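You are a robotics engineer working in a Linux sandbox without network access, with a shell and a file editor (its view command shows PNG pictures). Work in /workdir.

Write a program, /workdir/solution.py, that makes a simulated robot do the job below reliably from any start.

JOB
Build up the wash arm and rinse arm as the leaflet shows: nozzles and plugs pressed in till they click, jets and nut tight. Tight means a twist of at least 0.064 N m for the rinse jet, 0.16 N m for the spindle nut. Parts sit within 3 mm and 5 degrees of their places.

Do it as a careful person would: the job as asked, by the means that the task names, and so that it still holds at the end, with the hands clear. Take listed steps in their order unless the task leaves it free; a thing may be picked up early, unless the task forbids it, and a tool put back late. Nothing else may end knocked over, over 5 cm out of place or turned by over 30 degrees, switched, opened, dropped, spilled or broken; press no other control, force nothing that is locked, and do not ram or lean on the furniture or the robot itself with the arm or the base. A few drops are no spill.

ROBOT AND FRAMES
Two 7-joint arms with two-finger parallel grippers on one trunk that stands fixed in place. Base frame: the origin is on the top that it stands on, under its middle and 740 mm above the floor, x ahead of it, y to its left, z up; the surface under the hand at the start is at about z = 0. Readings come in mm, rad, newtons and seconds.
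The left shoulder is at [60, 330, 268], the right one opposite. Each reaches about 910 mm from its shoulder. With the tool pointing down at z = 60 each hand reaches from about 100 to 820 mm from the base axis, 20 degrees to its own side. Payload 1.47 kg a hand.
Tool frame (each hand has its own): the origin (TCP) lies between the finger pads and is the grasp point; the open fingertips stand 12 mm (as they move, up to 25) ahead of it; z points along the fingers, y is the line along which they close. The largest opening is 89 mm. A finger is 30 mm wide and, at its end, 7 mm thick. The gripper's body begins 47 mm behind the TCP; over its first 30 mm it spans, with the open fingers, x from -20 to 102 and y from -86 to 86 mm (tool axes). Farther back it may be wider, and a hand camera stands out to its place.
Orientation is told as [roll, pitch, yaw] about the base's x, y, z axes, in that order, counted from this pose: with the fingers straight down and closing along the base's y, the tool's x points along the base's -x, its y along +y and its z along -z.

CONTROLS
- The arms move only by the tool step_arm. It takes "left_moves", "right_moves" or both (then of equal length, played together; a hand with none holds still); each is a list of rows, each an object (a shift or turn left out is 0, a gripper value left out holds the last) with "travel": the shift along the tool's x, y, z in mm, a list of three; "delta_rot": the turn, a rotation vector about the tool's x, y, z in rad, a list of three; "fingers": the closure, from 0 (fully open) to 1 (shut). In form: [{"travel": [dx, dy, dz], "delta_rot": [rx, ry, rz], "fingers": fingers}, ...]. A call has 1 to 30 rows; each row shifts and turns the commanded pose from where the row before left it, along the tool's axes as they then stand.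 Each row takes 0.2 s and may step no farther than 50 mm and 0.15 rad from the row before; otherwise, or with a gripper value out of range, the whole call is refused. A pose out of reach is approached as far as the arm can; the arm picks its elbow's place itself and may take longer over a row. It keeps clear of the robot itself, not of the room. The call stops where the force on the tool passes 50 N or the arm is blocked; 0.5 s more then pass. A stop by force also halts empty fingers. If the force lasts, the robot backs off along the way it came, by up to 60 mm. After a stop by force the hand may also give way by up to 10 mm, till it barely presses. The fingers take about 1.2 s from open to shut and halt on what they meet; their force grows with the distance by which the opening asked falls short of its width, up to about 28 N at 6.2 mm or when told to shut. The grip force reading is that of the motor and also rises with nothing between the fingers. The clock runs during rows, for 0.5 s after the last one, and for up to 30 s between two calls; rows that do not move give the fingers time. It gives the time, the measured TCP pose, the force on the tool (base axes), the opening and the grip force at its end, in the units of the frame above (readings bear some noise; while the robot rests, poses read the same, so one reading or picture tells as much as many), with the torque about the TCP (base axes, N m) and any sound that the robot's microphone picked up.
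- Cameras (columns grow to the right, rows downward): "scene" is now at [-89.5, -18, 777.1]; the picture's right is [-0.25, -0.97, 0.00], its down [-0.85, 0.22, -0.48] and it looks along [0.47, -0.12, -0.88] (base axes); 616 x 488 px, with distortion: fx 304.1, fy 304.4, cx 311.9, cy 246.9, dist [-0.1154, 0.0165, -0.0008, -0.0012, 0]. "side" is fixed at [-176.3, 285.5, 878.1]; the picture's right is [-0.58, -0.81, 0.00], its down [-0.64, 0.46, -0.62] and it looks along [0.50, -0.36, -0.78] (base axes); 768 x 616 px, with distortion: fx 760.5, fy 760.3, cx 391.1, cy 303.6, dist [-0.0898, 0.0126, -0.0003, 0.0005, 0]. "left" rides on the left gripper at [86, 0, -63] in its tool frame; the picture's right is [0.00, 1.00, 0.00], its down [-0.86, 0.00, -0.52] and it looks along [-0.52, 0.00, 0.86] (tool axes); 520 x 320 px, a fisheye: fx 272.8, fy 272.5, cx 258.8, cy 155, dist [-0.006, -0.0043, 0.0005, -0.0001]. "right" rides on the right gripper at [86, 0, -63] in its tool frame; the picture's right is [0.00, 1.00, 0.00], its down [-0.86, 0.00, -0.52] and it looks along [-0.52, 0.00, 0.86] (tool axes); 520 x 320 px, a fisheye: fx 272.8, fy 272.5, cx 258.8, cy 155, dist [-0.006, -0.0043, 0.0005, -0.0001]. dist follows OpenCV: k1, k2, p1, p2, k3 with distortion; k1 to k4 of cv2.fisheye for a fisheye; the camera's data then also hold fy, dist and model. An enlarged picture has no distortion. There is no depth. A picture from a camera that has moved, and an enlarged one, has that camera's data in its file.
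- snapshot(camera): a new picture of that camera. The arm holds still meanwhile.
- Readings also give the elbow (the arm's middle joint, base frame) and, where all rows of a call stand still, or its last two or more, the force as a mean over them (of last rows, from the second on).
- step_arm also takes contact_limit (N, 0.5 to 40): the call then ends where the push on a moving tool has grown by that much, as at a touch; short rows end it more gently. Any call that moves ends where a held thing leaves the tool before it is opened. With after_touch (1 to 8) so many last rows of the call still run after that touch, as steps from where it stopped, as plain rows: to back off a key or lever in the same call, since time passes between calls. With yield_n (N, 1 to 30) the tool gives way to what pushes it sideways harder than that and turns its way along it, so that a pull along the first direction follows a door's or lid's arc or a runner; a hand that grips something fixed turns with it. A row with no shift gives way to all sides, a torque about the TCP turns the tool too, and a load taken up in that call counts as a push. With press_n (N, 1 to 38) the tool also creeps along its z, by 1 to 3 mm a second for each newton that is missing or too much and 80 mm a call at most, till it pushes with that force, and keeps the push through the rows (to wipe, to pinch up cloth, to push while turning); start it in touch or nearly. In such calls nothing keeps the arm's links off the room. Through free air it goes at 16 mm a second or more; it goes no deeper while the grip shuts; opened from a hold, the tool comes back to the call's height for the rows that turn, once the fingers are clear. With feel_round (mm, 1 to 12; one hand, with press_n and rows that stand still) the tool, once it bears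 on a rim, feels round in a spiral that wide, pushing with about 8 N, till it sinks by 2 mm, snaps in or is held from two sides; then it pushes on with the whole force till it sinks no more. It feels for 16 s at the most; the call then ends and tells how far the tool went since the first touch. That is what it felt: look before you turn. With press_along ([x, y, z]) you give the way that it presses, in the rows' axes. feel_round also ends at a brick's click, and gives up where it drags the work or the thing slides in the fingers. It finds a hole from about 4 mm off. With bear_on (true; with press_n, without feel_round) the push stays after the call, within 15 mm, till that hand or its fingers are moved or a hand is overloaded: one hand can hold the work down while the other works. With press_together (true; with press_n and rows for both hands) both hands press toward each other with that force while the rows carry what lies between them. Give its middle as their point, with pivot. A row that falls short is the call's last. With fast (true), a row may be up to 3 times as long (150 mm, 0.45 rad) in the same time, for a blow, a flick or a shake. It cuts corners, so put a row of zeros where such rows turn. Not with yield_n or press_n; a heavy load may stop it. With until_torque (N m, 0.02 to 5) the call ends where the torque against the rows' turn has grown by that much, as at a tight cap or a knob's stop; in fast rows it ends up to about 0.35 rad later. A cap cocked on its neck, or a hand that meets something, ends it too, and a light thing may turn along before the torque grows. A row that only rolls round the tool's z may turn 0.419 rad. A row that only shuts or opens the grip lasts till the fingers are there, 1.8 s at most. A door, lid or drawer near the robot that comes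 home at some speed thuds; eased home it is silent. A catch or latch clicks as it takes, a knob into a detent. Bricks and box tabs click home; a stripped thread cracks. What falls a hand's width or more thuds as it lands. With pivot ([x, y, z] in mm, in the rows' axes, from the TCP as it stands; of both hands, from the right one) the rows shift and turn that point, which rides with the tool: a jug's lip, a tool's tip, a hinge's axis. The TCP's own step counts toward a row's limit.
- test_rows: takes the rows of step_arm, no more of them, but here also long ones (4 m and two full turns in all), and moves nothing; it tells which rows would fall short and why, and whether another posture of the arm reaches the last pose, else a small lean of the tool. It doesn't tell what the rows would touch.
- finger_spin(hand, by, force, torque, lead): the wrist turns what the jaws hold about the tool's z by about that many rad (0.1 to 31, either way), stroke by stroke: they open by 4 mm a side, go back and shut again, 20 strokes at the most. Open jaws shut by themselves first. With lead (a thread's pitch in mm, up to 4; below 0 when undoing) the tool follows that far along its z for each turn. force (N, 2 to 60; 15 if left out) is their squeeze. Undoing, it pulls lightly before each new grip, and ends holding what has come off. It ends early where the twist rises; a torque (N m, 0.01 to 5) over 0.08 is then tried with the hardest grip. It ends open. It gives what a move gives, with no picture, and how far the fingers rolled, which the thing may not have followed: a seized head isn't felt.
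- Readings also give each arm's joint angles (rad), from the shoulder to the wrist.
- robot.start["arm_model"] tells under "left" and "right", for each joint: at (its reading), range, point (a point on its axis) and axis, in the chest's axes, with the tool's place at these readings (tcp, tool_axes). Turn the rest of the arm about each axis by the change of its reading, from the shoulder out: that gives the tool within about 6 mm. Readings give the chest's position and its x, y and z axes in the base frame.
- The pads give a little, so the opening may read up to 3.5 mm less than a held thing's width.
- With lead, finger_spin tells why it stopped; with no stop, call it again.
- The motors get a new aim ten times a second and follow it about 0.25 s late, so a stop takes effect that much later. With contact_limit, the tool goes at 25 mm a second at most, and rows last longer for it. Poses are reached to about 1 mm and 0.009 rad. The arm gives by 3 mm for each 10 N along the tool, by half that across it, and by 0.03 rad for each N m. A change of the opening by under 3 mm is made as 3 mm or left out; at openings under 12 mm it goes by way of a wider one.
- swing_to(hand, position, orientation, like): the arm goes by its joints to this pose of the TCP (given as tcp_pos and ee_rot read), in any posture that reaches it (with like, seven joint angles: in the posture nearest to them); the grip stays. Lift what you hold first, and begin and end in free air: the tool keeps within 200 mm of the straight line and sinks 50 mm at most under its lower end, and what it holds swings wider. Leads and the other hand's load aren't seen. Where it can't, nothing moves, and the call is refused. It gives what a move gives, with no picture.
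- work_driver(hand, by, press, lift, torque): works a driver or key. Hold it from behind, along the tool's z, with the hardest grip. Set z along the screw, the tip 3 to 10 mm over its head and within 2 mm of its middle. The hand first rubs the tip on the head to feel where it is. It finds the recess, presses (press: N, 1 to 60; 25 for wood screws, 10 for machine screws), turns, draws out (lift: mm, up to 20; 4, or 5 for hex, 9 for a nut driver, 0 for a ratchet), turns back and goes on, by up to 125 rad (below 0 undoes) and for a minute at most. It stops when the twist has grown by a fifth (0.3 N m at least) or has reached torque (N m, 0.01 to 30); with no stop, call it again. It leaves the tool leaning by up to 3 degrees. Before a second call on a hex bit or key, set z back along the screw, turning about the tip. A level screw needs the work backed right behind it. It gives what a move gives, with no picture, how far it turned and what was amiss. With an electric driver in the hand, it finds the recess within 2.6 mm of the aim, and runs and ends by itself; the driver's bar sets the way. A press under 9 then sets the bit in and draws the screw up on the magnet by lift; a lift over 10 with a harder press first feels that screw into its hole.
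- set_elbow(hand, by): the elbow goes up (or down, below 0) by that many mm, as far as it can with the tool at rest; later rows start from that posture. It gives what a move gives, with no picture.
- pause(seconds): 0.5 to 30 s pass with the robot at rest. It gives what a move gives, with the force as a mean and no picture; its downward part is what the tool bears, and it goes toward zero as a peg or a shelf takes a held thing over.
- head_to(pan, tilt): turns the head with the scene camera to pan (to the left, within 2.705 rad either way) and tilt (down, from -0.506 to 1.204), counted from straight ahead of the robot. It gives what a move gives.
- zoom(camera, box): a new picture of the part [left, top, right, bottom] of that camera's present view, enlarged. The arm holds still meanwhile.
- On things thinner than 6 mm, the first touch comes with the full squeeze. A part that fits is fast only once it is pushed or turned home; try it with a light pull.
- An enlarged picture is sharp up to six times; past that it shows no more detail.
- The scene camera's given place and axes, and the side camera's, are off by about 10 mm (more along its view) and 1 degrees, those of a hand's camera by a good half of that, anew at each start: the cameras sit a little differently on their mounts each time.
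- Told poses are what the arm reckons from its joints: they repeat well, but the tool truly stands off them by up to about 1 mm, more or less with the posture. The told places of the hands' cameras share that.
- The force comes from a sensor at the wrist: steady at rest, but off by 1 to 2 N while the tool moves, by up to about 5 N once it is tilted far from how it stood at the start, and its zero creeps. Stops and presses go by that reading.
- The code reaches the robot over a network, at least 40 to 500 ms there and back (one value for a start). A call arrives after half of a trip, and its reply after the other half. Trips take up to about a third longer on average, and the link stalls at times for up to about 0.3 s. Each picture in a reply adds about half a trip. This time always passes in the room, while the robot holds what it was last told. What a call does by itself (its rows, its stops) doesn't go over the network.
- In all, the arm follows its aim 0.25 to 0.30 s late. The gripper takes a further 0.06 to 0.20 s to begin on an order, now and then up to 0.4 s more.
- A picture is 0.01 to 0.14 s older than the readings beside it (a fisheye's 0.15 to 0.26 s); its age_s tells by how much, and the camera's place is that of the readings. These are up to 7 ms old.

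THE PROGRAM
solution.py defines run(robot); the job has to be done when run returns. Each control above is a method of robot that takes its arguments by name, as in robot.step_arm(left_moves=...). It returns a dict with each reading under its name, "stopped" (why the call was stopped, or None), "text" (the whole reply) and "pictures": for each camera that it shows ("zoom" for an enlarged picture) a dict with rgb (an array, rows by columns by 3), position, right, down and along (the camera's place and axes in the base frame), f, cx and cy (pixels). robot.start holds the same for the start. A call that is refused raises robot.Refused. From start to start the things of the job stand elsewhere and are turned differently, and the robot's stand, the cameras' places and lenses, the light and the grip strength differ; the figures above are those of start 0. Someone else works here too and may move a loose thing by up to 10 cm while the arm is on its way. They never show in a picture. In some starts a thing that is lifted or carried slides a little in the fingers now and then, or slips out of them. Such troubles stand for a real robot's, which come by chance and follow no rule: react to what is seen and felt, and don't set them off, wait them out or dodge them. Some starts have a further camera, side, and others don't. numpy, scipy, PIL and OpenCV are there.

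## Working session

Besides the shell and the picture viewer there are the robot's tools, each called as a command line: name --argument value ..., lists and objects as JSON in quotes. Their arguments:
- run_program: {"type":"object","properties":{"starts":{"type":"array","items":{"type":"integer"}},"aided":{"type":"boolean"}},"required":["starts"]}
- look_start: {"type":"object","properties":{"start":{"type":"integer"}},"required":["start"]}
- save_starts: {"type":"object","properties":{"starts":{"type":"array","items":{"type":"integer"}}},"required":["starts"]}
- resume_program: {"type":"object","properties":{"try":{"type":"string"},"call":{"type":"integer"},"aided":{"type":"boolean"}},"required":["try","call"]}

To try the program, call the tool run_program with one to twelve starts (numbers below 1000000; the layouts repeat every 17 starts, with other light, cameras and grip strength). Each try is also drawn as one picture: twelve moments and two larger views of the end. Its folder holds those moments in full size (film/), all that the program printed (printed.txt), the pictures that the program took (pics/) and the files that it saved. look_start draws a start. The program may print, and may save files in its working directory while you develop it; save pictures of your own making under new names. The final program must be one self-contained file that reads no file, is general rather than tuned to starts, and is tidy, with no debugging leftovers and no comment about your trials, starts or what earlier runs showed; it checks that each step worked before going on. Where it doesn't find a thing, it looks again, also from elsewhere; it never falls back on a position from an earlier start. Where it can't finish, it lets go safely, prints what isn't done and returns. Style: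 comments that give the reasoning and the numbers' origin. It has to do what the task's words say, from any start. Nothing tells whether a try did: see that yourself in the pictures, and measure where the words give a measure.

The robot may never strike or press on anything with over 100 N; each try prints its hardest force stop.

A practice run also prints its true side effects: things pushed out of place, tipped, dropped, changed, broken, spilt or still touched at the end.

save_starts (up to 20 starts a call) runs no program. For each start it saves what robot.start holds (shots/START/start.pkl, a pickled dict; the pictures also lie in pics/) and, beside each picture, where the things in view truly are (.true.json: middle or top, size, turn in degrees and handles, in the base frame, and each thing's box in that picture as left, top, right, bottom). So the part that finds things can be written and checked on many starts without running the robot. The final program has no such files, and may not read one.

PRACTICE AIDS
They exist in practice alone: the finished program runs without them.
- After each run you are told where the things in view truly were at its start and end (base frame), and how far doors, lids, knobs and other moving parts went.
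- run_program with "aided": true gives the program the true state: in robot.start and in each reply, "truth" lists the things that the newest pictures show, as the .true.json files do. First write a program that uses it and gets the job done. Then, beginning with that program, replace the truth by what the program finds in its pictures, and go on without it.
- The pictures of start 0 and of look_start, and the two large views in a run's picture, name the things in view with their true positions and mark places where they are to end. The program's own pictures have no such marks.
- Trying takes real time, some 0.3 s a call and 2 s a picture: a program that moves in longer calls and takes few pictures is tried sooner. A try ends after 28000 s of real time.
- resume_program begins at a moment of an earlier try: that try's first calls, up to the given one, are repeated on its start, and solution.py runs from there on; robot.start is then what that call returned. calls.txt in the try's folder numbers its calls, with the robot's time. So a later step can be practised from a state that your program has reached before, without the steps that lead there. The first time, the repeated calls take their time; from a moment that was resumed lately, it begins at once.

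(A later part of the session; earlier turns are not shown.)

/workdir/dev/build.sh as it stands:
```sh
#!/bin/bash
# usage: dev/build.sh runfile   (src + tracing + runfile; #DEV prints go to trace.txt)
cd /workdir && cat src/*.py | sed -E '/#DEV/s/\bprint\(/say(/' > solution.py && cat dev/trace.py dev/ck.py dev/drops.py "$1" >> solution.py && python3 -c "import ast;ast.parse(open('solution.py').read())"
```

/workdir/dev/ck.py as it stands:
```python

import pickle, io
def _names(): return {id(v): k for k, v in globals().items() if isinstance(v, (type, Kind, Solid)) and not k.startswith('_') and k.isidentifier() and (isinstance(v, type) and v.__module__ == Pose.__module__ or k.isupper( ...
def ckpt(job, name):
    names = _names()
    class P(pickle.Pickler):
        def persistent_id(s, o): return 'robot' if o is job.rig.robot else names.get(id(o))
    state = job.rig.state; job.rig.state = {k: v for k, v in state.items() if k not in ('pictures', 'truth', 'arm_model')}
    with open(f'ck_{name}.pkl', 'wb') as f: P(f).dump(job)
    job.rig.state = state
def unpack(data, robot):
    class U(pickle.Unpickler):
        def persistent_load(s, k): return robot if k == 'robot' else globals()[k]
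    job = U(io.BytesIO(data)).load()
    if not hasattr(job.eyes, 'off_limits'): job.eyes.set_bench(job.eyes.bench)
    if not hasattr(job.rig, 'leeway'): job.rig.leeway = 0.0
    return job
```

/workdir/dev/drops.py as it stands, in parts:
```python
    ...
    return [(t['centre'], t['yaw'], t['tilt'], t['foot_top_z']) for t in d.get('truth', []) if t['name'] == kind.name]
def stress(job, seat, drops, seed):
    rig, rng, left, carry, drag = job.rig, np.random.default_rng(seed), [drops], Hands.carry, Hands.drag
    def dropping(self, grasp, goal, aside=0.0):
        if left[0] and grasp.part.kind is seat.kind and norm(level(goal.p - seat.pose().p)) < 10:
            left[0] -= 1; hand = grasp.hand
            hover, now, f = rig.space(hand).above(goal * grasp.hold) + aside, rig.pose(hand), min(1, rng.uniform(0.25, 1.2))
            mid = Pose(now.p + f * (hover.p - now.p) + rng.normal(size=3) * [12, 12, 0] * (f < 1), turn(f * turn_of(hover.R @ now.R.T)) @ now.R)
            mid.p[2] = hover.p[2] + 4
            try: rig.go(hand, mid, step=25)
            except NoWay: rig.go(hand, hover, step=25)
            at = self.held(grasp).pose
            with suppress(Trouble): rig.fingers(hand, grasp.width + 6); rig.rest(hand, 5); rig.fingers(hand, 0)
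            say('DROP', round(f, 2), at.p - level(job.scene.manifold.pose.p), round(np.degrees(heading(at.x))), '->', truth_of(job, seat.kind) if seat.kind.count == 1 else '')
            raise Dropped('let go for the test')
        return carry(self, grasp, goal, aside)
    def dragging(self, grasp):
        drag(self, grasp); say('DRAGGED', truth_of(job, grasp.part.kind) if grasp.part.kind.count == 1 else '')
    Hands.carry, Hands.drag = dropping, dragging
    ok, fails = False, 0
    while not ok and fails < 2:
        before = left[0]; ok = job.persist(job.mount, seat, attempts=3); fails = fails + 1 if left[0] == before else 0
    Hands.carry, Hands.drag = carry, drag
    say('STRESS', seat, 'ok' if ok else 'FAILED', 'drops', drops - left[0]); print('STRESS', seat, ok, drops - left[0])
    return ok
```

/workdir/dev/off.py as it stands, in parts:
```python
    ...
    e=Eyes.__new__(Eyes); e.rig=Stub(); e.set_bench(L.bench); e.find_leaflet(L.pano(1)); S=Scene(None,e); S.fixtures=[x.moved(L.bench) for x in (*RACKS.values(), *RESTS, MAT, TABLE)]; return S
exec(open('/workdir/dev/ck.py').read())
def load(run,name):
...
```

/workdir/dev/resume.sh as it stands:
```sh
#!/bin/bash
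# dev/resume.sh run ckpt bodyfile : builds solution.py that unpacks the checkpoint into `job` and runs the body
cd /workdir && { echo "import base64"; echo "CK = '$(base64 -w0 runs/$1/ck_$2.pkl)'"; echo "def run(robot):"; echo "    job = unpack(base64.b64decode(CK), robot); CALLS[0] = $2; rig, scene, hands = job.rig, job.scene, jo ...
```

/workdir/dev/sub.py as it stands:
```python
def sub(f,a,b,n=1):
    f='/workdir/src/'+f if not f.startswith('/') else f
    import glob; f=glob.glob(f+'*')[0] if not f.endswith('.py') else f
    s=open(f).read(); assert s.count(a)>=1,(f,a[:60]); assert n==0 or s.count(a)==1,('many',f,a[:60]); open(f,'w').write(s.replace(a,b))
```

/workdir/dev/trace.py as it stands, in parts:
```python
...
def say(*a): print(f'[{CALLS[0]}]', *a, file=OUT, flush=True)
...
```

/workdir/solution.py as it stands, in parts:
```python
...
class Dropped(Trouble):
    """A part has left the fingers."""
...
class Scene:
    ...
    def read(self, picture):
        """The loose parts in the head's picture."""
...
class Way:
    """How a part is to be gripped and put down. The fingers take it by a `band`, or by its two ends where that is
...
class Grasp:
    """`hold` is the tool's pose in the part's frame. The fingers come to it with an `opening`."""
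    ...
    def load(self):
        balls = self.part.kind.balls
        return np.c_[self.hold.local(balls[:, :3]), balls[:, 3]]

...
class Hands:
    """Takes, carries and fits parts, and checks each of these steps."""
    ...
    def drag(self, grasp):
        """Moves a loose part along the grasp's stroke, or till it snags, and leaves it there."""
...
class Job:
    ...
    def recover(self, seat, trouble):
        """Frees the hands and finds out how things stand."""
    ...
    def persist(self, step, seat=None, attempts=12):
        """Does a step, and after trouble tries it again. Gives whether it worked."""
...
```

```bash
cd /workdir; export OMP_NUM_THREADS=1; (timeout 550 python3 dev/mock.py 0 3 > /tmp/o1 2>&1 &  timeout 550 python3 dev/mock.py 2 7 > /tmp/o2 2>&1; wait); cat /tmp/o1 /tmp/o2; for s in 1 4 8 12; do echo == $s; grep -E "DROP|TROUBLE|STRESS|=====" runs/043_start$s/trace.txt | cut -c1-220; done
```

```text
0 ok cpu 58 sim 2071 calls 804 l:nozzle90>90p0E r:nozzle90>0p-60 l:nozzle90>90p0 l:nozzle90>0p-60 l:nozzle90>0p-60 l:nozzle90>90p0E l:nozzle90>0p34 l:nozzle90>90p0 l:nozzle90>0p-60 l:nozzle90>0p-56 r:jet90>0p-60
3 ok cpu 49 sim 2038 calls 788 r:sleeve0>0p0 l:nozzle0>0p0 r:bush180>110p-40 r:bush110>90p0 r:bush90>0p-60 l:nozzle90>90p0 l:nozzle90>0p30 l:nozzle90>90p0E l:nozzle90>0p-60 l:nozzle99>90p0 l:nozzle90>0p30 l:nozzle90>90p15 r:nozzle90>0p34 l:jet90>0p-60
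    blocker of jet[ 145.4 -388.5   14. ] t0 a-134 s1.00 : nut[ 203.3 -382.4   26.8] t0 a-33 s1.00?
    blocker of jet[ 145.4 -388.5   14. ] t0 a-134 s1.00 : nut[ 203.3 -382.4   26.8] t0 a-33 s1.00
2 ok cpu 138 sim 2334 calls 928 r:bush0>0p0 r:jet0>0p0 r:nozzle90>0p-60 l:nozzle90>90p-15 l:nozzle90>0p30 l:nozzle90>90p-15 l:nozzle90>0p-60 l:nozzle90>90p0 l:nozzle90>0p-60 l:nozzle90>0p-48 l:nozzle90>90p0E l:nozzle90>0p-56 l:jet0>0p-48 r:jet0>0p30 r:nut0>0p-15 r:jet0>0p-56 [rinse jet at -135 mm 62s]
7 ok cpu 64 sim 2304 calls 912 r:sleeve0>0p0 l:nozzle90>90p0 r:nut0>0p0 r:jet0>0p0 r:jet0>0p15 l:nozzle90>0p-60 l:nozzle90>90p0E l:nozzle90>0p-60 l:nozzle90>90p0 r:nozzle90>0p-56 l:nozzle90>0p-56 l:nozzle90>90p0 l:nozzle90>0p30 l:plug99>90p0 l:plug90>0p-60 l:plug90>0p30 r:jet0>0p15 r:jet90>0p-60
== 1
[71] ===== seal ring t 94 real 76 None
[110] ===== thrust washer t 167 real 144 None
[163] ===== wash arm t 253 real 219 None
[255] DROP 0.87 [-18.3   30.41 203.54] -65 -> [([246.0, 35.0, 32.0], 112.0, 157, [7.0, 56.0])]
[255] TROUBLE wash arm Dropped('let go for the test') None 
[399] TROUBLE wash arm Trouble('no wash arm is to be had') None 
[547] TROUBLE wash arm Trouble('no wash arm is to be had') None 
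[683] TROUBLE wash arm Trouble('no wash arm is to be had') None 
[824] TROUBLE wash arm Trouble('no wash arm is to be had') None 
[965] TROUBLE wash arm Trouble('no wash arm is to be had') None 
[1105] TROUBLE wash arm Trouble('no wash arm is to be had') None 
[1246] TROUBLE wash arm Trouble('no wash arm is to be had') None 
[1374] TROUBLE wash arm Trouble('no wash arm is to be had') None 
[1398] STRESS wash arm FAILED drops 1
== 4
[69] ===== seal ring t 97 real 76 None
[114] ===== thrust washer t 188 real 155 None
[158] ===== wash arm t 262 real 224 None
[243] DROP 1 [-44.34   3.64 203.73] 85 -> [([256.0, -58.0, 50.0], -94.0, 41, [20.0, 80.0])]
[243] TROUBLE wash arm Dropped('let go for the test') None 
[390] TROUBLE wash arm Trouble('no wash arm is to be had') None 
[539] TROUBLE wash arm Trouble('no wash arm is to be had') None 
[688] TROUBLE wash arm Trouble('no wash arm is to be had') None 
[837] TROUBLE wash arm Trouble('no wash arm is to be had') None 
[985] TROUBLE wash arm Trouble('no wash arm is to be had') None 
[1134] TROUBLE wash arm Trouble('no wash arm is to be had') None 
[1283] TROUBLE wash arm Trouble('no wash arm is to be had') None 
[1432] TROUBLE wash arm Trouble('no wash arm is to be had') None 
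[1454] STRESS wash arm FAILED drops 1
== 8
[72] ===== seal ring t 92 real 77 None
[114] ===== thrust washer t 171 real 147 None
[156] ===== wash arm t 239 real 217 None
[236] DROP 0.25 [ 73.95  63.04 202.34] 90 -> [([507.0, 65.0, 23.0], -90.0, 180, [10.0, 36.0])]
[236] TROUBLE wash arm Dropped('let go for the test') None 
[375] TROUBLE wash arm Trouble('no wash arm is to be had') None 
[517] TROUBLE wash arm Trouble('no wash arm is to be had') None 
[649] TROUBLE wash arm Trouble('no wash arm is to be had') None 
[713] TROUBLE wash arm Trouble("the wash arm isn't where it should be") None 
[886] TROUBLE wash arm Trouble('no wash arm is to be had') None 
[1035] TROUBLE wash arm Trouble('no wash arm is to be had') None 
[1181] TROUBLE wash arm Trouble('no wash arm is to be had') None 
[1304] TROUBLE wash arm Trouble('no wash arm is to be had') None 
[1326] STRESS wash arm FAILED drops 1
== 12
[71] ===== seal ring t 91 real 74 None
[109] ===== thrust washer t 164 real 139 None
[149] ===== wash arm t 226 real 203 None
[265] DROP 0.36 [ 82.23  59.05 203.14] 25 -> [([374.0, 183.0, 21.0], -166.0, 180, [8.0, 34.0])]
[265] TROUBLE wash arm Dropped('let go for the test') None 
[442] TROUBLE wash arm Trouble('no wash arm is to be had') None 
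[599] TROUBLE wash arm Trouble('no wash arm is to be had') None 
[751] TROUBLE wash arm Trouble('no wash arm is to be had') None 
[891] TROUBLE wash arm Trouble('no wash arm is to be had') None 
[1031] TROUBLE wash arm Trouble('no wash arm is to be had') None 
[1208] TROUBLE wash arm Trouble('no wash arm is to be had') None 
[1255] TROUBLE wash arm Trouble("the wash arm isn't where it should be") None 
[1291] TROUBLE wash arm Trouble("the wash arm isn't where it should be") None 
[1318] STRESS wash arm FAILED drops 1
```

```bash
cd /workdir; python3 - <<'P'
exec(open('/workdir/dev/sub.py').read())
f='/workdir/dev/drops.py'
sub(f,"Hands.carry, Hands.drag\n    def dropping","Hands.carry, Hands.slide\n    def dropping")
sub(f,"""    def dragging(self, grasp):
        drag(self, grasp); say(""","""    def dragging(self, grasp, poses):
        drag(self, grasp, poses); say(""")
sub(f,"Hands.carry, Hands.drag = dropping, dragging","Hands.carry, Hands.slide = dropping, dragging")
sub(f,"Hands.carry, Hands.drag = carry, drag","Hands.carry, Hands.slide = carry, drag")
sub(f,"""    ok, fails = False, 0
    while not ok and fails < 2:
        before = left[0]; ok = job.persist(job.mount, seat, attempts=3); fails = fails + 1 if left[0] == before else 0
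""","""    ok, fails, had = False, 0, [0]
    def mount(seat):
        try: job.mount(seat)
        except Trouble as e:
            had[0] += 'is to be had' in str(e)
            if had[0] > hads: ckpt(job, f't{CALLS[0]}'); raise KeyError('nothing to be had')
            raise
    while not ok and fails < 2:
        before = left[0]; ok = job.persist(mount, seat, attempts=3); fails = fails + 1 if left[0] == before else 0
""")
sub(f,"def stress(job, seat, drops, seed):","def stress(job, seat, drops, seed, hads=0):")
sub('/workdir/dev/ck.py',"    job = U(io.BytesIO(data)).load()\n","    job = U(io.BytesIO(data)).load(); Way.give = 7.0; Grasp.path = []\n")
P
cat > /tmp/body.py <<'P'
seat = job.seats[2]
job.recover(seat, Dropped('x'))
stress(job, seat, 0, 1)
P
ls runs/043_start8/ck_t236.pkl; dev/resume.sh 043_start8 t236 /tmp/body.py; grep -n "CALLS\[0\] = " solution.py; cat dev/trace.py | head -60; sed -n 230,240p runs/043_start8/calls.txt
```

```text
runs/043_start8/ck_t236.pkl
2975:    job = unpack(base64.b64decode(CK), robot); CALLS[0] = t236; rig, scene, hands = job.rig, job.scene, job.hands


# ---- development tracing (not part of the final program)
import pickle, time, traceback
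np.set_printoptions(precision=2, suppress=True, linewidth=170)
Picture.index = -1
LOG = []; MOVES = []; OUT = open('trace.txt', 'w'); CALLS = [0]; T0 = time.time()
def say(*a): print(f'[{CALLS[0]}]', *a, file=OUT, flush=True)
_call = Rig.call
def _traced(s, control, **a):
    CALLS[0] += 1; q0 = {h: s.joints(h) for h in HANDS}
    try: r = _call(s, control, **a)
    except NoWay as e: say('   REFUSED', control, str(e)[:150]); raise
    except Trouble as e:
        r = s.state; MOVES.append((CALLS[0], control, a, {k: v for k, v in r.items() if k not in ('pictures', 'text')}, r.get('text', ''))); say('   STOP!', control, str(e)[:110]); raise
    MOVES.append((CALLS[0], control, a, {k: v for k, v in r.items() if k not in ('pictures', 'text')}, r['text'] if r.get('stopped') or 'press_n' in a else ''))
    if r.get('stopped') and 'as was asked' not in r['stopped']: say('   STOP', control, r['stopped'][:110])
    if control == 'swing_to':
        off = np.abs(s.joints(a['hand']) - a['like']).max()
        if off > 0.3 or r.get('stopped'): say('   swing off', a['hand'], q0[a['hand']], '->', np.array(a['like']), 'got', s.joints(a['hand']))
    for l in r['text'].split('\n'):
        if l.startswith('heard'): say('   >>', l)
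    return r
Rig.call = _traced
_zoom = Eyes.zoom
def _zoomed(s, name, box):
    p = _zoom(s, name, box)
    LOG.append(dict(call=CALLS[0], name=name, pose=(p.pose.p, p.pose.R), f=p.f, centre=p.centre, white=s.cameras[name].white, hidden=cv2.imencode('.png', p.hidden)[1],
                    tool={h: (s.rig.pose(h).p, s.rig.pose(h).R, s.rig.opening(h)) for h in HANDS}, bench=None if s.bench is None else (s.bench.p, s.bench.R)))
    LOG[-1]['truth'] = MOVES[-1][3].get('truth')
    p.index = len(LOG) - 1
    return p
Eyes.zoom = _zoomed
def save_log(): pickle.dump(LOG, open('log.pkl', 'wb')); pickle.dump(MOVES, open('moves.pkl', 'wb'))
230 348.3 s step_arm
231 349.6 s step_arm
232 351.5 s step_arm
233 352.5 s step_arm
234 354.2 s step_arm
235 356.1 s step_arm
236 356.1 s snapshot
237 358.1 s step_arm
238 359.7 s step_arm
239 361.2 s step_arm
240 362.6 s swing_to
```

```bash
cd /workdir; sed -i 's/CALLS\[0\] = \$2;/CALLS[0] = ${2#t};/' dev/resume.sh; dev/resume.sh 043_start8 t236 /tmp/body.py; grep -n "CALLS\[0\] = " solution.py | cut -c1-120
```

```text
2975:    job = unpack(base64.b64decode(CK), robot); CALLS[0] = 236; rig, scene, hands = job.rig, job.scene, job.hands
```

resume_program --try "runs/043_start8" --call 236 --aided true

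```text
start 8: the program ran to its end; ended at 991 s after 262 calls; force stops 0; side effects: none; picture: runs/045_start8/film.png
truly, at the start (base frame, mm): arm manifold middle [370.0, 0.0, 77.0], turned -90.0 degrees; seal ring middle [315.0, 125.0, 12.0], turned 90.0 degrees; thrust washer middle [405.0, 125.0, 12.0], turned 90.0 degrees; wash arm middle [495.0, 100.0, 29.0], turned -90.0 degrees; bearing bush middle [442.0, -145.0, 24.0], turned 123.0 degrees; spacer sleeve middle [390.0, -125.0, 16.0], turned 90.0 degrees; rinse arm middle [226.0, 6.0, 24.0], turned 86.0 degrees; top washer middle [351.0, -182.0, 12.0], turned 163.0 degrees; wash nozzle middle [267.0, 384.0, 11.0], turned -148.0 degrees; wash nozzle middle [366.0, 392.0, 11.0], turned -123.0 degrees; wash nozzle middle [324.0, 336.0, 18.0], turned 40.0 degrees; wash nozzle middle [274.0, 232.0, 19.0], turned 25.0 degrees; wash nozzle middle [419.0, 365.0, 11.0], turned -56.0 degrees; wash nozzle middle [221.0, 196.0, 19.0], turned -1.0 degrees; end plug middle [251.0, 288.0, 21.0], turned -167.0 degrees; end plug middle [420.0, 248.0, 23.0], turned 90.0 degrees
truly, at the end (base frame, mm): arm manifold middle [370.0, 0.0, 77.0], turned -90.0 degrees; seal ring middle [370.0, 0.0, 43.0], turned 121.0 degrees; thrust washer middle [371.0, 0.0, 52.0], turned 91.0 degrees; wash arm middle [507.0, 65.0, 23.0], turned -90.0 degrees; bearing bush middle [437.0, -141.0, 22.0], turned 122.0 degrees; spacer sleeve middle [291.0, -106.0, 16.0], turned 54.0 degrees; rinse arm middle [226.0, 6.0, 24.0], turned 86.0 degrees; top washer middle [501.0, -212.0, 12.0], turned 137.0 degrees; wash nozzle middle [267.0, 384.0, 11.0], turned -148.0 degrees; wash nozzle middle [366.0, 392.0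, 11.0], turned -123.0 degrees; wash nozzle middle [324.0, 336.0, 19.0], turned 40.0 degrees; wash nozzle middle [274.0, 232.0, 19.0], turned 25.0 degrees; wash nozzle middle [419.0, 365.0, 11.0], turned -56.0 degrees; wash nozzle middle [221.0, 196.0, 19.0], turned -1.0 degrees; end plug middle [251.0, 288.0, 21.0], turned -167.0 degrees; end plug middle [420.0, 249.0, 23.0], turned 89.0 degrees
wash arm: the wash arm isn't where it should be
wash arm: the wash arm isn't where it should be
wash arm: the wash arm isn't where it should be
wash arm: the wash arm isn't where it should be
wash arm: the wash arm isn't where it should be
wash arm: the wash arm isn't where it should be
STRESS wash arm False 0
```

```bash
cd /workdir; cut -c1-260 runs/045_start8/trace.txt | head -60
```

```text
[247]   refit manifold[369.4  -0.1  -0. ] t0 a0 s0.82? by [ 0.17 -0.39  0.  ] [-0.01 -0.03  0.04] 0.82 pic -1
[247] survey manifold[369.5  -0.3  -0. ] t0 a1 s0.82? [rinse[225.6   4.8  23.2] t3 a86 s1.05?, spacer[ 290.8 -105.    16. ] t0 a-37 s0.93, nozzle[267.7 383.8  10.4] t90 a33 s0.91?, top[ 500.6 -210.4   12. ] t0 a-28 s0.93, nozzle[365.7 394.   10.4] t90 a57 s0.9
[253]   refit manifold[369.5  -0.3  -0. ] t0 a1 s0.82 by [ 0.97  0.38 -0.  ] [-0.11 -0.06 -0.53] 0.8 pic 6
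[262]   on seat? [-0.83 -1.46 79.9 ] wash[369.2  -1.5 148.9] t1 a90 s0.23? True pic 8
[270]   refit manifold[370.   -0.1  -0. ] t0 a0 s0.82 by [-0.36 -0.43  0.  ] [-0.   -0.03  0.16] 0.83 pic -1
[270] survey manifold[369.8  -0.3  -0. ] t0 a0 s0.82 [rinse[225.6   4.7  23. ] t3 a86 s1.05?, spacer[ 290.8 -105.    16. ] t0 a-37 s0.93, nozzle[365.7 393.9  10.4] t90 a57 s0.91?, nozzle[267.7 383.8  10.4] t90 a33 s0.91?, top[ 500.6 -210.4   12. ] t0 a-28 s0.9
[276] measured rinse[225.6   4.7  23. ] t3 a86 s1.05? -> rinse[225.5   5.7  23. ] t3 a86 s1.74 roll -0.0 pic 16
[279] sweep [469.64  99.79  15.  ] [wash[506.3  64.3  21.3] t179 a90 s1.13?]
[285] measured wash[506.3  64.3  21.3] t179 a90 s1.13? -> wash[505.9  63.9  22.2] t180 a89 s1.90 roll -180.0 pic 19
[285] blocker of wash[505.9  63.9  22.2] t180 a89 s1.90 : None
[285] blocker of wash[505.9  63.9  22.2] t180 a89 s1.90 : None
[285] take left wash[505.9  63.9  22.2] t180 a89 s1.90 lean 0.0 (0, 0, np.float64(38.0)) spot [ 0.    0.   15.36] 50.0 1.8
[289]   refit wash[505.9  63.9  22.2] t180 a89 s1.90 by [0. 0. 0.] [0. 0. 0.] 0.0 pic 21
[289] TROUBLE wash arm Trouble("the wash arm isn't where it should be") None 
[299]   refit manifold[369.8  -0.3  -0. ] t0 a0 s0.82? by [-0.25 -0.21  0.  ] [-0.01 -0.03  0.12] 0.82 pic -1
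[299] survey manifold[369.7  -0.4  -0. ] t0 a0 s0.82? [rinse[225.7   4.7  22.7] t3 a86 s1.06?, wash[197.9 -77.7  38.6] t77 a-0 s0.52?, spacer[ 290.8 -105.    16. ] t0 a-37 s0.93, nozzle[365.6 394.   10.4] t90 a57 s0.91?, nozzle[267.6 383.8  10.4] t90 a33 s0.91
[305]   refit manifold[369.7  -0.4  -0. ] t0 a0 s0.82 by [0.29 0.96 0.  ] [ 0.05 -0.04 -0.32] 0.81 pic 28
[312]   on seat? [ 0.31  1.64 73.37] wash[370.2   1.7 142.4] t6 a90 s0.17? True pic 30
[319] measured wash[197.9 -77.7  38.6] t77 a-0 s0.52? -> wash[212.4 -95.2  38.1] t118 a-1 s-0.10 roll 118.0 pic 32
[327]   refit manifold[369.9   0.1  -0. ] t0 a0 s0.82 by [-0.17 -0.57  0.  ] [-0.01 -0.03  0.17] 0.84 pic -1
[327] survey manifold[369.8  -0.2  -0. ] t0 a0 s0.82 [rinse[225.6   4.7  23.1] t3 a86 s1.04?, spacer[ 290.8 -105.    16. ] t0 a-37 s0.93, nozzle[267.7 383.8  10.4] t90 a33 s0.91?, top[ 500.6 -210.4   12. ] t0 a-28 s0.93, nozzle[365.7 394.   10.4] t90 a57 s0.90
[333] measured rinse[225.6   4.7  23.1] t3 a86 s1.04? -> rinse[225.4   5.9  23.8] t3 a86 s1.76 roll 0.0 pic 40
[336] sweep [469.64  99.79  15.  ] [wash[506.3  64.   23.4] t177 a89 s0.99?]
[342] measured wash[506.3  64.   23.4] t177 a89 s0.99? -> wash[505.7  64.4  21.8] t180 a89 s1.78 roll -180.0 pic 43
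[342] blocker of wash[505.7  64.4  21.8] t180 a89 s1.78 : None
[342] take left wash[505.7  64.4  21.8] t180 a89 s1.78 lean 0.0 (0, 0, np.float64(38.0)) spot [ 0.    0.   15.36] 50.0 1.8
[345]   refit wash[505.7  64.4  21.8] t180 a89 s1.78 by [0. 0. 0.] [0. 0. 0.] 0.0 pic 45
[345] TROUBLE wash arm Trouble("the wash arm isn't where it should be") None 
[355]   refit manifold[369.8  -0.2  -0. ] t0 a0 s0.82? by [-0.14 -0.3   0.  ] [-0.01 -0.03  0.14] 0.83 pic -1
[355] survey manifold[369.7  -0.3  -0. ] t0 a0 s0.82? [rinse[225.8   4.7  22.4] t3 a86 s1.05?, spacer[ 290.8 -105.    16. ] t0 a-37 s0.93, nozzle[267.6 383.8  10.4] t90 a33 s0.91?, nozzle[365.6 394.   10.4] t90 a57 s0.91?, top[ 500.6 -210.4   12. ] t0 a-28 s0.
[361]   refit manifold[369.7  -0.3  -0. ] t0 a0 s0.82 by [ 1.28  0.97 -0.  ] [-0.05 -0.08  0.3 ] 0.74 pic 52
[368]   on seat? [ 0.98  2.42 72.93] wash[371.3   2.6 141.9] t8 a91 s0.15? True pic 54
[374] measured wash[505.7  64.4  21.8] t180 a89 s0.00? -> wash[506.1  63.9  22.2] t180 a89 s1.79 roll 180.0 pic 56
[374] blocker of wash[506.1  63.9  22.2] t180 a89 s1.79 : None
[374] take left wash[506.1  63.9  22.2] t180 a89 s1.79 lean 0.0 (0, 0, np.float64(38.0)) spot [ 0.   -0.   16.86] 50.0 2.58
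[377]   refit wash[506.1  63.9  22.2] t180 a89 s1.79 by [0. 0. 0.] [0. 0. 0.] 0.0 pic 58
[377] TROUBLE wash arm Trouble("the wash arm isn't where it should be") None 
[387]   refit manifold[370.3   0.1  -0. ] t0 a1 s0.82? by [-0.66 -0.64  0.  ] [-0.   -0.03  0.01] 0.85 pic -1
[387] survey manifold[370.   -0.2  -0. ] t0 a1 s0.82? [rinse[225.8   4.7  22.5] t3 a86 s1.05?, spacer[ 290.8 -105.    16. ] t0 a-37 s0.93, nozzle[267.6 383.8  10.4] t90 a33 s0.91?, nozzle[365.6 393.9  10.4] t90 a57 s0.91?, top[ 500.6 -210.4   12. ] t0 a-28 s0.
[393]   refit manifold[370.   -0.2  -0. ] t0 a1 s0.82 by [ 0.91  0.46 -0.  ] [-0.01 -0.09 -0.89] 0.72 pic 65
[400]   on seat? [-0.48  0.88 78.03] wash[370.    0.9 147. ] t6 a90 s0.15? True pic 67
[406] measured wash[506.1  63.9  22.2] t180 a89 s0.00? -> wash[505.5  63.8  22.1] t180 a89 s1.78 roll -180.0 pic 69
[406] blocker of wash[505.5  63.8  22.1] t180 a89 s1.78 : None
[406] blocker of wash[505.5  63.8  22.1] t180 a89 s1.78 : None
[406] take left wash[505.5  63.8  22.1] t180 a89 s1.78 lean 0.0 (0, 0, np.float64(38.0)) spot [ 0.    0.   15.36] 50.0 1.8
[409]   refit wash[505.5  63.8  22.1] t180 a89 s1.78 by [0. 0. 0.] [0. 0. 0.] 0.0 pic 71
[409] TROUBLE wash arm Trouble("the wash arm isn't where it should be") None 
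[419]   refit manifold[370.5   0.1  -0. ] t0 a0 s0.82? by [-0.68 -0.57  0.  ] [-0.   -0.03  0.25] 0.85 pic -1
[419] survey manifold[370.1  -0.2  -0. ] t0 a0 s0.82? [rinse[225.6   4.7  23.1] t3 a86 s1.05?, spacer[ 290.8 -105.    16. ] t0 a-37 s0.93, nozzle[267.7 383.8  10.4] t90 a33 s0.91?, top[ 500.6 -210.4   12. ] t0 a-28 s0.93, nozzle[365.7 394.   10.4] t90 a57 s0.9
[425]   refit manifold[370.1  -0.2  -0. ] t0 a0 s0.82 by [ 0.64  0.34 -0.  ] [-0.05  0.02 -0.56] 0.77 pic 78
[431]   on seat? [-0.3  -2.59 77.26] wash[370.1  -2.7 146.3] t1 a89 s0.19? True pic 80
[438] measured wash[505.5  63.8  22.1] t180 a89 s0.00? -> wash[506.1  64.4  21.9] t179 a89 s1.65 roll 180.0 pic 82
[438] blocker of wash[506.1  64.4  21.9] t179 a89 s1.65 : None
[438] blocker of wash[506.1  64.4  21.9] t179 a89 s1.65 : None
[438] take left wash[506.1  64.4  21.9] t179 a89 s1.65 lean 1.0 (0, 0, np.float64(38.0)) spot [ 0.   -0.   15.36] 50.0 1.82
[441]   refit wash[506.1  64.4  21.9] t179 a89 s1.65 by [0. 0. 0.] [0. 0. 0.] 0.0 pic 84
[441] TROUBLE wash arm Trouble("the wash arm isn't where it should be") None 
[451]   refit manifold[370.4  -0.1  -0. ] t0 a-0 s0.82? by [-0.74 -0.47  0.  ] [ 0.   -0.03  0.29] 0.84 pic -1
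[451] survey manifold[370.1  -0.3  -0. ] t0 a0 s0.82? [rinse[225.6   4.8  22.9] t3 a86 s1.06?, spacer[ 290.8 -105.    16. ] t0 a-37 s0.93, nozzle[267.7 383.8  10.4] t90 a33 s0.91?, top[ 500.6 -210.4   12. ] t0 a-28 s0.93, nozzle[365.7 393.9  10.4] t90 a57 s0.9
[457]   refit manifold[370.1  -0.3  -0. ] t0 a0 s0.82 by [ 0.78  0.6  -0.  ] [-0.01 -0.1  -0.39] 0.7 pic 91
```

```bash
cd /workdir; cat dev/pics.py; python3 dev/pics.py 500 045_start8:19,20,21,45; cat src/50_vision.py
```

```text
# usage: dev/pics.py size run:i,j,k run:...   -> /tmp/v.png
exec(open('/workdir/dev/off.py').read())
size=int(sys.argv[1]); ims=[]
for a in sys.argv[2:]:
    run,idx=a.split(':'); L=Log(run)
    for i in idx.split(','):
        p=L[int(i)]; im=cv2.resize(bgr(p,1.15),(size,size),interpolation=cv2.INTER_AREA); cv2.putText(im,f'{run[9:]}:{i}',(3,14),0,0.5,(0,255,255),1); ims.append(im)
n=min(len(ims),1600//size); ims+=[ims[0]*0]*(-len(ims)%n)
cv2.imwrite('/tmp/v.png',np.vstack([np.hstack(ims[k:k+n]) for k in range(0,len(ims),n)]))


# ---------------------------------------------------------------- pictures

class Camera:
    """A camera's lens, and what calibration adds: its true seat on the mount and the colour of its white."""

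    def __init__(self, name, data):
        self.name, self.size = name, data["rgb"].shape[1::-1]
        self.matrix = np.array([[data["f"], 0, data["cx"]], [0, data["fy"], data["cy"]], [0, 0, 1]])
        self.distortion, self.fisheye = np.array(data["dist"], float), data["model"] == "fisheye"
        self.mount, self.white = Pose([0, 0, 0]), np.ones(3)

    def pixels(self, points):
        """Where points, given in the camera's frame, fall in its plain (distorted) view."""
        project = cv2.fisheye.projectPoints if self.fisheye else cv2.projectPoints
        return project(points.reshape(-1, 1, 3), np.zeros(3), np.zeros(3), self.matrix, self.distortion)[0].reshape(-1, 2)


def told_pose(data):
    u, _, vt = np.linalg.svd(np.stack([data["right"], data["down"], data["along"]], 1))
    return Pose(data["position"], u @ vt)


class Picture:
    """A picture without distortion. `hidden` marks the pixels that the robot itself covers."""

    def __init__(self, rgb, pose, f, centre):
        self.rgb, self.pose, self.f, self.centre = rgb, pose, f, np.array(centre, float)
        self.hidden = np.zeros(rgb.shape[:2], np.uint8)

    def project(self, points):
        c = self.pose.local(points)
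        return self.f * c[..., :2] / np.maximum(c[..., 2:], 1.0) + self.centre

    def rays(self, uv):
        return np.concatenate([(uv - self.centre) / self.f, np.ones(np.shape(uv)[:-1] + (1,))], -1) @ self.pose.R.T

    def hit(self, uv, z):
        """Where the lines of sight meet the level z."""
        rays = self.rays(np.asarray(uv, float))
        return self.pose.p + rays * (z - self.pose.p[2]) / rays[..., 2:]

    def scale(self, point):
        """Pixels per mm at a point."""
        return self.f / max(self.pose.local(point)[2], 1.0)

    @staticmethod
    def sample(image, uv, outside=0):
        uv = uv.astype(np.float32)
        return cv2.remap(image, uv[..., 0], uv[..., 1], cv2.INTER_LINEAR, borderValue=outside)

    def cover(self, bodies, margin):
        """`hidden`, and with it the pixels of convex bodies (each a set of points), widened by so many pixels."""
        mask = self.hidden.copy()
        for points in bodies:
            points = points[self.pose.local(points)[:, 2] > 8]
            if len(points) > 2:
                hull = cv2.convexHull(self.project(points).clip(-8000, 8000).astype(np.int32))
                cv2.fillConvexPoly(mask, hull, 255)
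                cv2.polylines(mask, [hull], True, 255, 1 + 2 * int(margin))
        return mask

    def shows(self, uv, mask):
        return self.sample(mask, uv[None], 255)[0] == 0 if len(uv) else np.zeros(0, bool)


def overhead(pictures, low, high, scale):
    """Joins pictures taken from one place into one that looks straight down from there, so that things on the
    table have the same size all over it: `scale` pixels per mm, between the corners low and high."""
    eye = pictures[0].pose.p
    whole = Picture(np.zeros((int((high[0] - low[0]) * scale), int((high[1] - low[1]) * scale), 3), np.float32),
                    Pose(eye, [[0, -1, 0], [-1, 0, 0], [0, 0, -1]]), eye[2] * scale,
                    [(high[1] - eye[1]) * scale, (high[0] - eye[0]) * scale])
    table = whole.hit(np.moveaxis(np.indices(whole.hidden.shape)[::-1], 0, -1), 0.0)
    best = np.zeros(whole.hidden.shape)
    for picture in pictures:
        uv = picture.project(table)
        depth = np.minimum(uv, np.array(picture.hidden.shape[::-1]) - 1 - uv).min(-1)
        chosen = (depth > best) & (picture.sample(picture.hidden, uv) == 0)
        whole.rgb[chosen], best[chosen] = picture.sample(picture.rgb, uv)[chosen], depth[chosen]
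    whole.hidden[best == 0] = 255
    return whole


def find_rectangle(picture, signal, size, z, middle, span, yaws):
    """The pose of the level rectangle, within `span` of a place, that holds most of a signal and has least of it round."""
    step, best = 2.0, (-np.inf, None)
    along = np.arange(-span - max(size) / 2 - 20, span + max(size) / 2 + 20, step)
    grid = np.stack(np.meshgrid(along, along, [0], indexing="ij"), -1)[:, :, 0]
    inner, outer = [tuple(2 * int((s + extra) / step / 2) + 1 for s in size[::-1]) for extra in (0, 30)]
    for yaw in yaws:
        frame = Pose([middle[0], middle[1], z], about_z(yaw))
        uv = picture.project(frame(grid))
        value = (signal(picture.sample(picture.rgb, uv)) - 0.5) * (picture.sample(picture.hidden, uv, 255) == 0)
        score = 2 * cv2.boxFilter(value, -1, inner, normalize=False) - cv2.boxFilter(value, -1, outer, normalize=False)
        score[np.abs(grid).max(-1) > span] = -np.inf
        if score.max() > best[0]:
            best = score.max(), Pose(frame(grid.reshape(-1, 3)[score.argmax()]), frame.R)
    return best[1]


# ---------------------------------------------------------------- fitting outlines

def outline(picture, feature, pose, spacing):
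    """Points on a feature's outline, `spacing` pixels apart, and their outward normals in the picture."""
    hulls = []
    for body in feature.bodies + feature.front:
        points = pose(body)
        uv = picture.project(points)
        order = cv2.convexHull(uv.astype(np.float32), returnPoints=False).ravel()
        sides = uv[np.r_[order[1:], order[0]]] - uv[order]
        hulls.append((points[order], uv[order], unit(sides[:, ::-1] * [1, -1]), norm(sides)))
    found, normals = [], []
    for i, (corners, _, outward, lengths) in enumerate(hulls[:len(feature.bodies)]):
        ends = np.cumsum(lengths)
        along = np.arange(spacing / 2, min(ends[-1], 8000), spacing)
        k = np.searchsorted(ends, along)
        points = corners[k] + (1 - (ends[k] - along) / lengths[k])[:, None] * (corners[(k + 1) % len(corners)] - corners[k])
        uv, free = picture.project(points), np.ones(len(k), bool)
        for _, other, other_outward, _ in hulls[:i] + hulls[i + 1:]:
            free &= (uv @ other_outward.T - (other * other_outward).sum(1)).max(1) > 1.5
        found.append(points[free])
        normals.append(outward[k][free])
    return np.concatenate(found), np.concatenate(normals)


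def both_sides(profiles):
    """The means over the three pixels before and the three after each place along profiles."""
    sums = np.cumsum(profiles, 1) / 3
    return sums[:, 4:-6] - sums[:, 1:-9], sums[:, 8:-2] - sums[:, 5:-5]


def find_edges(picture, signal, uv, normals, reach):
    """Looks along each normal, `reach` pixels either way, for the sharpest step: shadows and mirror images on the
    table are blurred. A step that leaves the signal's colour is preferred, but glare can wash any colour out.
    The edge is put at the middle of the change, as blur doesn't shift that. Gives the places and the steps."""
    along = np.arange(-reach - 5, reach + 6)
    colours = picture.sample(picture.rgb, uv[:, None] + along[:, None] * normals[:, None])
    inner, outer = both_sides(np.sqrt(colours))
    drop = np.sqrt(norm(inner - outer) / 5)
    if signal:
        inner, outer = both_sides(signal(colours))
        drop = drop * (0.8 + 0.6 * (inner - outer))
    best = (drop * (1 - 0.3 * (along[5:-5] / reach) ** 2)).argmax(1)
    rows, near = np.arange(len(uv))[:, None], best[:, None] + np.arange(2, 9)
    change = ((colours[rows, near + 1] - colours[rows, near - 1]) ** 2).sum(-1) ** 1.5 + 1e-6
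    return uv + ((change * along[near]).sum(1) / change.sum(1))[:, None] * normals, drop[rows[:, 0], best]


class Edges:
    """Edges found in a picture for points of a model. Each edge and the camera span a plane that its point has to lie in."""

    def __init__(self, picture, mask, pose, features, reach, floor):
        self.eye, scale = picture.pose.p, picture.scale(pose.p)
        points, planes, drops = [np.zeros((0, 3))], [np.zeros((0, 3))], [np.zeros(0)]
        end_on = unit(self.eye - pose.p) @ pose.z
        for feature in features:
            if feature.facing not in (None, np.sign(end_on) * (abs(end_on) > 0.2)):
                continue
            found, normals = outline(picture, feature, pose, max(feature.spacing * scale, 2.5))
            uv = picture.project(found)
            shown = picture.shows(uv + 4 * normals, mask) & picture.shows(uv - 4 * normals, mask) & (found[:, 2] > floor)
            if shown.any():
                uv, drop = find_edges(picture, feature.signal, uv[shown], normals[shown], max(2, int(reach * scale)))
                points.append(pose.local(found[shown]))
                planes.append(unit(np.cross(picture.rays(uv), picture.rays(uv + normals[shown, ::-1] * [-1, 1]))))
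                drops.append(drop)
        self.points, self.planes = np.concatenate(points), np.concatenate(planes)
        self.weights = ramp(np.concatenate(drops), 0.25, 0.5)

    def misses(self, pose):
        return ((pose(self.points) - self.eye) * self.planes).sum(1)


def stiffness(shift, twist, axes=np.eye(3)):
    """How firmly a pose is known, from its likely errors along (mm) and about (rad) three axes."""
    spread = np.r_[np.broadcast_to(shift, 3), np.broadcast_to(twist, 3)]
    both = np.kron(np.eye(2), axes)
    return both @ np.diag(spread ** -2.0) @ both.T


def upright(shift, twist):
    """The firmness of a thing that stands at a known height, and can only slide and turn."""
    return stiffness([shift, shift, 0.01], [0.001, 0.001, twist])


def fit(views, features, start, firmness, reaches=(5, 2.5, 1.2, 0.8), floor=-np.inf):
    """Moves a model from `start` till its outlines lie on the edges in the views (pairs of picture and mask).
    What lies under the level `floor` is hidden. Gives the pose, the share of the outline that has an edge on it, and the edges."""
    pose = start
    for reach in reaches:
        edges = [Edges(picture, mask, pose, features, reach, floor) for picture, mask in views]
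        planes, weights = np.concatenate([e.planes for e in edges]), np.concatenate([e.weights for e in edges])
        if len(weights) < 8:
            return start, 0.0, edges
        noise = max(0.15, reach / 4)
        for _ in range(4):
            misses = np.concatenate([e.misses(pose) for e in edges])
            slopes = np.c_[planes, np.cross(np.concatenate([e.points for e in edges]) @ pose.R.T, planes)]
            # Neighbouring edges err together, so that about six of them tell as much as a single one would.
            weighted = slopes.T * weights / (noise ** 2 + misses ** 2) / 6
            off = np.r_[pose.p - start.p, turn_of(pose.R @ start.R.T)]
            step = -np.linalg.solve(weighted @ slopes + firmness, weighted @ misses + firmness @ off)
            pose = Pose(pose.p + step[:3], turn(step[3:]) @ pose.R)
    misses = np.concatenate([e.misses(pose) for e in edges])
    return pose, float(np.mean(weights / (1 + (misses / (0.3 + 0.3 * reaches[-1])) ** 4))), edges


def fit_widely(views, features, start, firmness, reaches, floor=-np.inf):
    """Like `fit`, without the edges. Shiny steel has false edges near the true ones, so where the fit is poor
    it is begun again from poses that are drawn as widely as the firmness allows."""
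    pose, share, _ = fit(views, features, start, firmness, reaches, floor)
    if share < 0.6:
        draws = np.random.default_rng(0).multivariate_normal(np.zeros(6), 2 * np.linalg.inv(firmness), 50)
        fits = [fit(views, features, Pose(start.p + d[:3], turn(d[3:]) @ start.R), firmness, reaches, floor) for d in draws]
        best = max(fits, key=lambda entry: entry[1])
        if best[1] > max(0.55, share + 0.1):
            return best[:2]
    return pose, share


def fit_any_way(views, kind, starts, floor):
    """The best fit of a spray arm that may lie on any side and lean on anything. The starts are tried at eight rolls,
    and the best outcomes are then varied at random, four times over. Stray edges score up to 70, a real arm 90 or more."""
    rng, eye = np.random.default_rng(0), views[0][0].pose.p

    def tried(start):
        # Edges that are found count for it and those that aren't against it, so that the holes tell top from bottom.
        pose, share, edges = fit(views, kind.edges, start, stiffness(10, [0.3, 0.1, 0.1], start.R), (6, 4, 2.5, 1.5))
        points = pose(kind.points)
        sunk, afloat = (floor(points) - points[:, 2]).max() - 2, points[:, 2].min() - 25
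        return pose, (share - 0.35) * sum(len(e.points) for e in edges) - 3 * max(sunk, afloat, 0)

    def varied(pose):       # what a picture leaves most open: the ends' distances, the place along the bar, the roll
        ends = pose([[-kind.radius, 0, 0], [kind.radius, 0, 0]])
        ends += rng.normal(0, 15, (2, 1)) * unit(eye - ends) + rng.normal(0, 5, (2, 3))
        axes = shortest_turn(pose.x, ends[1] - ends[0]) @ pose.R
        roll = rng.normal(0, 0.3) + rng.choice([0, 0, 0, -0.5, 0.5, 1]) * np.pi
        return Pose(ends.mean(0) + rng.normal(0, 16) * axes[:, 0], axes @ turn([roll, 0, 0]))

    found = [tried(start * Pose([0, 0, 0], turn([k * np.pi / 4, 0, 0]))) for start in starts for k in range(8)]
    for keep in (12, 6, 2, 1):
        found.sort(key=lambda entry: -entry[1])
        found += [tried(varied(pose)) for pose, _ in found[:keep] for _ in range(72 // keep)]
    pose, score = max(found, key=lambda entry: entry[1])
    return Part(kind, pose, float(score) / 150)


# ---------------------------------------------------------------- recognising parts

def peaks(score, least, apart):
    """The pixels where a score is highest within a distance, the highest first."""
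    rows, columns = np.nonzero((score > least) & (score == ndimage.maximum_filter(score, 1 + 2 * int(apart * 0.7))))
    kept = []
    for k in np.argsort(-score[rows, columns]):
        uv = np.array([columns[k], rows[k]], float)
        if all(norm(uv - other) > apart for other in kept):
            kept.append(uv)
    return kept


def blobs(flat, kind):
    """Lines of sight to the patches of a kind's colour and size in an overhead picture."""
    radius = min(kind.width / 2, 25) * flat.f / (flat.pose.p[2] - 20)
    reach = int(radius * 1.5) + 1
    distance = np.hypot(*np.mgrid[-reach:reach + 1, -reach:reach + 1]) / radius
    inside = ramp(distance, 1.05, 0.8) * (distance > 0.9 * kind.bore / kind.width)
    around = (distance > 1.15) & (distance < 1.5)
    template = (inside / inside.sum() - 0.6 * around / around.sum()).astype(np.float32)
    rgb = flat.rgb
    if kind.colour is black:        # against its own background, as the table is dark in places and glares in others
        background = cv2.medianBlur(rgb.max(-1).clip(0, 255).astype(np.uint8), 4 * int(radius) + 1)
        rgb = rgb * (105 / np.clip(background, 60, 150).astype(np.float32))[..., None]
    score = cv2.filter2D(kind.colour(rgb) * (flat.hidden == 0), -1, template, borderType=cv2.BORDER_CONSTANT)
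    return peaks(score, 0.36, 1.3 * radius)


def search_outline(flat, kind):
    """The four likeliest places of a steel part, each with its four best level poses. The directions of its edges
    are matched all over an overhead picture; they are doubled, so that the sign doesn't count."""
    z, yaws = (kind.middle + 12, range(0, 180, 2)) if kind in ARMS else (0.0, range(0, 90, 10))
    shade = np.sqrt(flat.rgb)
    field = ((cv2.Sobel(shade, -1, 1, 0) + 1j * cv2.Sobel(shade, -1, 0, 1)) ** 2).sum(-1)
    field *= ramp(np.sqrt(np.abs(field)), 1, 5) / (np.abs(field) + 1e-6) * (cv2.dilate(flat.hidden, np.ones((5, 5))) == 0)
    size = [fft.next_fast_len(n + 120) for n in field.shape]
    spectrum = fft.fft2(ndimage.gaussian_filter(field, 1.0).astype(np.complex64), size)
    face, found = kind.bodies[0][:, 2].max(), []
    for yaw in np.radians(yaws):
        template, pose = np.zeros(size, np.complex64), Pose(flat.hit([0, 0], z + face), about_z(yaw))
        for feature in kind.features[:2]:
            points, normals = outline(flat, Feature(body * [1, 1, 0] for body in feature.bodies), pose, 1.0)
            u, v = flat.project(points).round().astype(int).T
            template[v, u] = (normals @ [1, 1j]) ** 2
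        score = fft.ifft2(spectrum * fft.fft2(template).conj()).real[:field.shape[0], :field.shape[1]]
        found += [(Pose(flat.hit([u, v], z + face) - face * UP, pose.R), score[int(v), int(u)] / np.abs(template).sum())
                  for u, v in peaks(score, score.max() / 2, 40)[:3]]
    poses, places = [pose for pose, _ in sorted(found, key=lambda entry: -entry[1])], []
    while poses and len(places) < 4:
        here = [pose for pose in poses if norm(pose.p - poses[0].p) < 50]
        poses = [pose for pose in poses if pose not in here]
        places.append(here[:4])
    return places


def rest_on(kind, axes, place, floor):
    """The pose in which a part with these axes touches the level `floor`."""
    return Pose([place[0], place[1], floor - (kind.points @ axes[2]).min()], axes)


def tilted(*tilts):
    return [about_z(k * np.pi / 6) @ about_y(np.radians(tilt)) for tilt in tilts for k in range(12)]


def attitudes(kind):
    """The ways in which a part may lie. One with a stem lies on the side of its head, but the bush tips on to
    its stem, by atan(9 / 22), and a jet may also rest on its spout, by atan(5 / 4.5)."""
    upright = [about_z(k * np.pi / 9) for k in range(3 if kind is NUT else 1)]
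    if len(kind.bodies) == 1:
        return upright + [about_z(k * np.pi / 4) @ about_y(np.pi / 2) for k in range(4 if kind is SPACER else 0)]
    return upright + [about_y(np.pi) @ axes for axes in upright] + tilted(*{BUSH: [68], JET: [90, 138]}.get(kind, [90]))


def coloured(picture, mask, part):
    """How far a part's outline is filled with its colour: 0.7 or more for a real one, little for a fit to stray edges."""
    uv = picture.project(np.concatenate([0.7 * body + 0.3 * body.mean(0) for body in part.bodies()]))
    uv = uv[picture.shows(uv, mask)]
    return part.kind.colour(picture.sample(picture.rgb, uv[None])).mean() if len(uv) else 0.0


def recognise(views, kind, sight, floors):
    """The best fit of a kind of part on a line of sight (a picture and a pixel). It is first tried in each way that it
    can rest on one of the levels `floors`. It is then let free, as it may lean on something."""
    def refit(part, height, tilt, reaches):
        spin = 0.25 if kind is NUT or abs(part.pose.z[2]) < 0.9 else tilt
        in_socket = SOCKET_FLOOR in floors and part.pose.z[2] > 0.99 and abs(part.pose.p[2] - kind.middle - SOCKET_FLOOR) < 1.5
        return Part(kind, *fit(views, kind.features, part.pose, stiffness([4, 4, height], [tilt, tilt, spin]), reaches,
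                               RACK_TOP if in_socket else -np.inf)[:2], close)

    def best(parts, count=1):
        return sorted(parts, key=lambda part: -part.share)[:count]

    def rested(ways, offsets=(0,)):
        for axes in ways:
            for floor in floors:
                if floor != SOCKET_FLOOR or (axes[2, 2] > 0.99 and kind in (NOZZLE, PLUG, JET)):
                    middle = sight[0].hit(sight[1], rest_on(kind, axes, np.zeros(2), floor)(kind.bulk * UP)[2])
                    for offset in offsets:
                        yield refit(Part(kind, Pose(middle - kind.bulk * axes[:, 2] + offset, axes)), 0.05, 0.002,
                                    (0.25 * kind.width, 0.13 * kind.width, 1.5))

    close = len(views) > 1
    resting = list(rested(attitudes(kind)))
    if kind.colour is black and best(resting)[0].share < 0.65:      # its shadow may have drawn the line of sight aside
        resting += rested(attitudes(kind), [0.22 * kind.width * toward(k * np.pi / 3) for k in range(6)])
    # The arm's own reckoning is off by up to 1 mm, so the height is not held quite fast.
    fine = (1.5, 1, 0.8, 0.8) if close else (2, 1.5, 1.5)
    part = best(refit(part, 0.12, 0.002, fine) for part in best(resting, 3))[0]
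    if part.share > (0.9 if close else 0.7):
        return part
    starts = best(resting, 4)
    if close and part.share < 0.75:
        starts += best(rested(tilted(30, 60, 120, 150)), 5)
    leaning = best(refit(part, 3 if close else 1, 0.2, (5, 4, 3) + fine) for part in starts)[0]
    return leaning if leaning.share > part.share + 0.25 * (1.05 - part.share) else part
```

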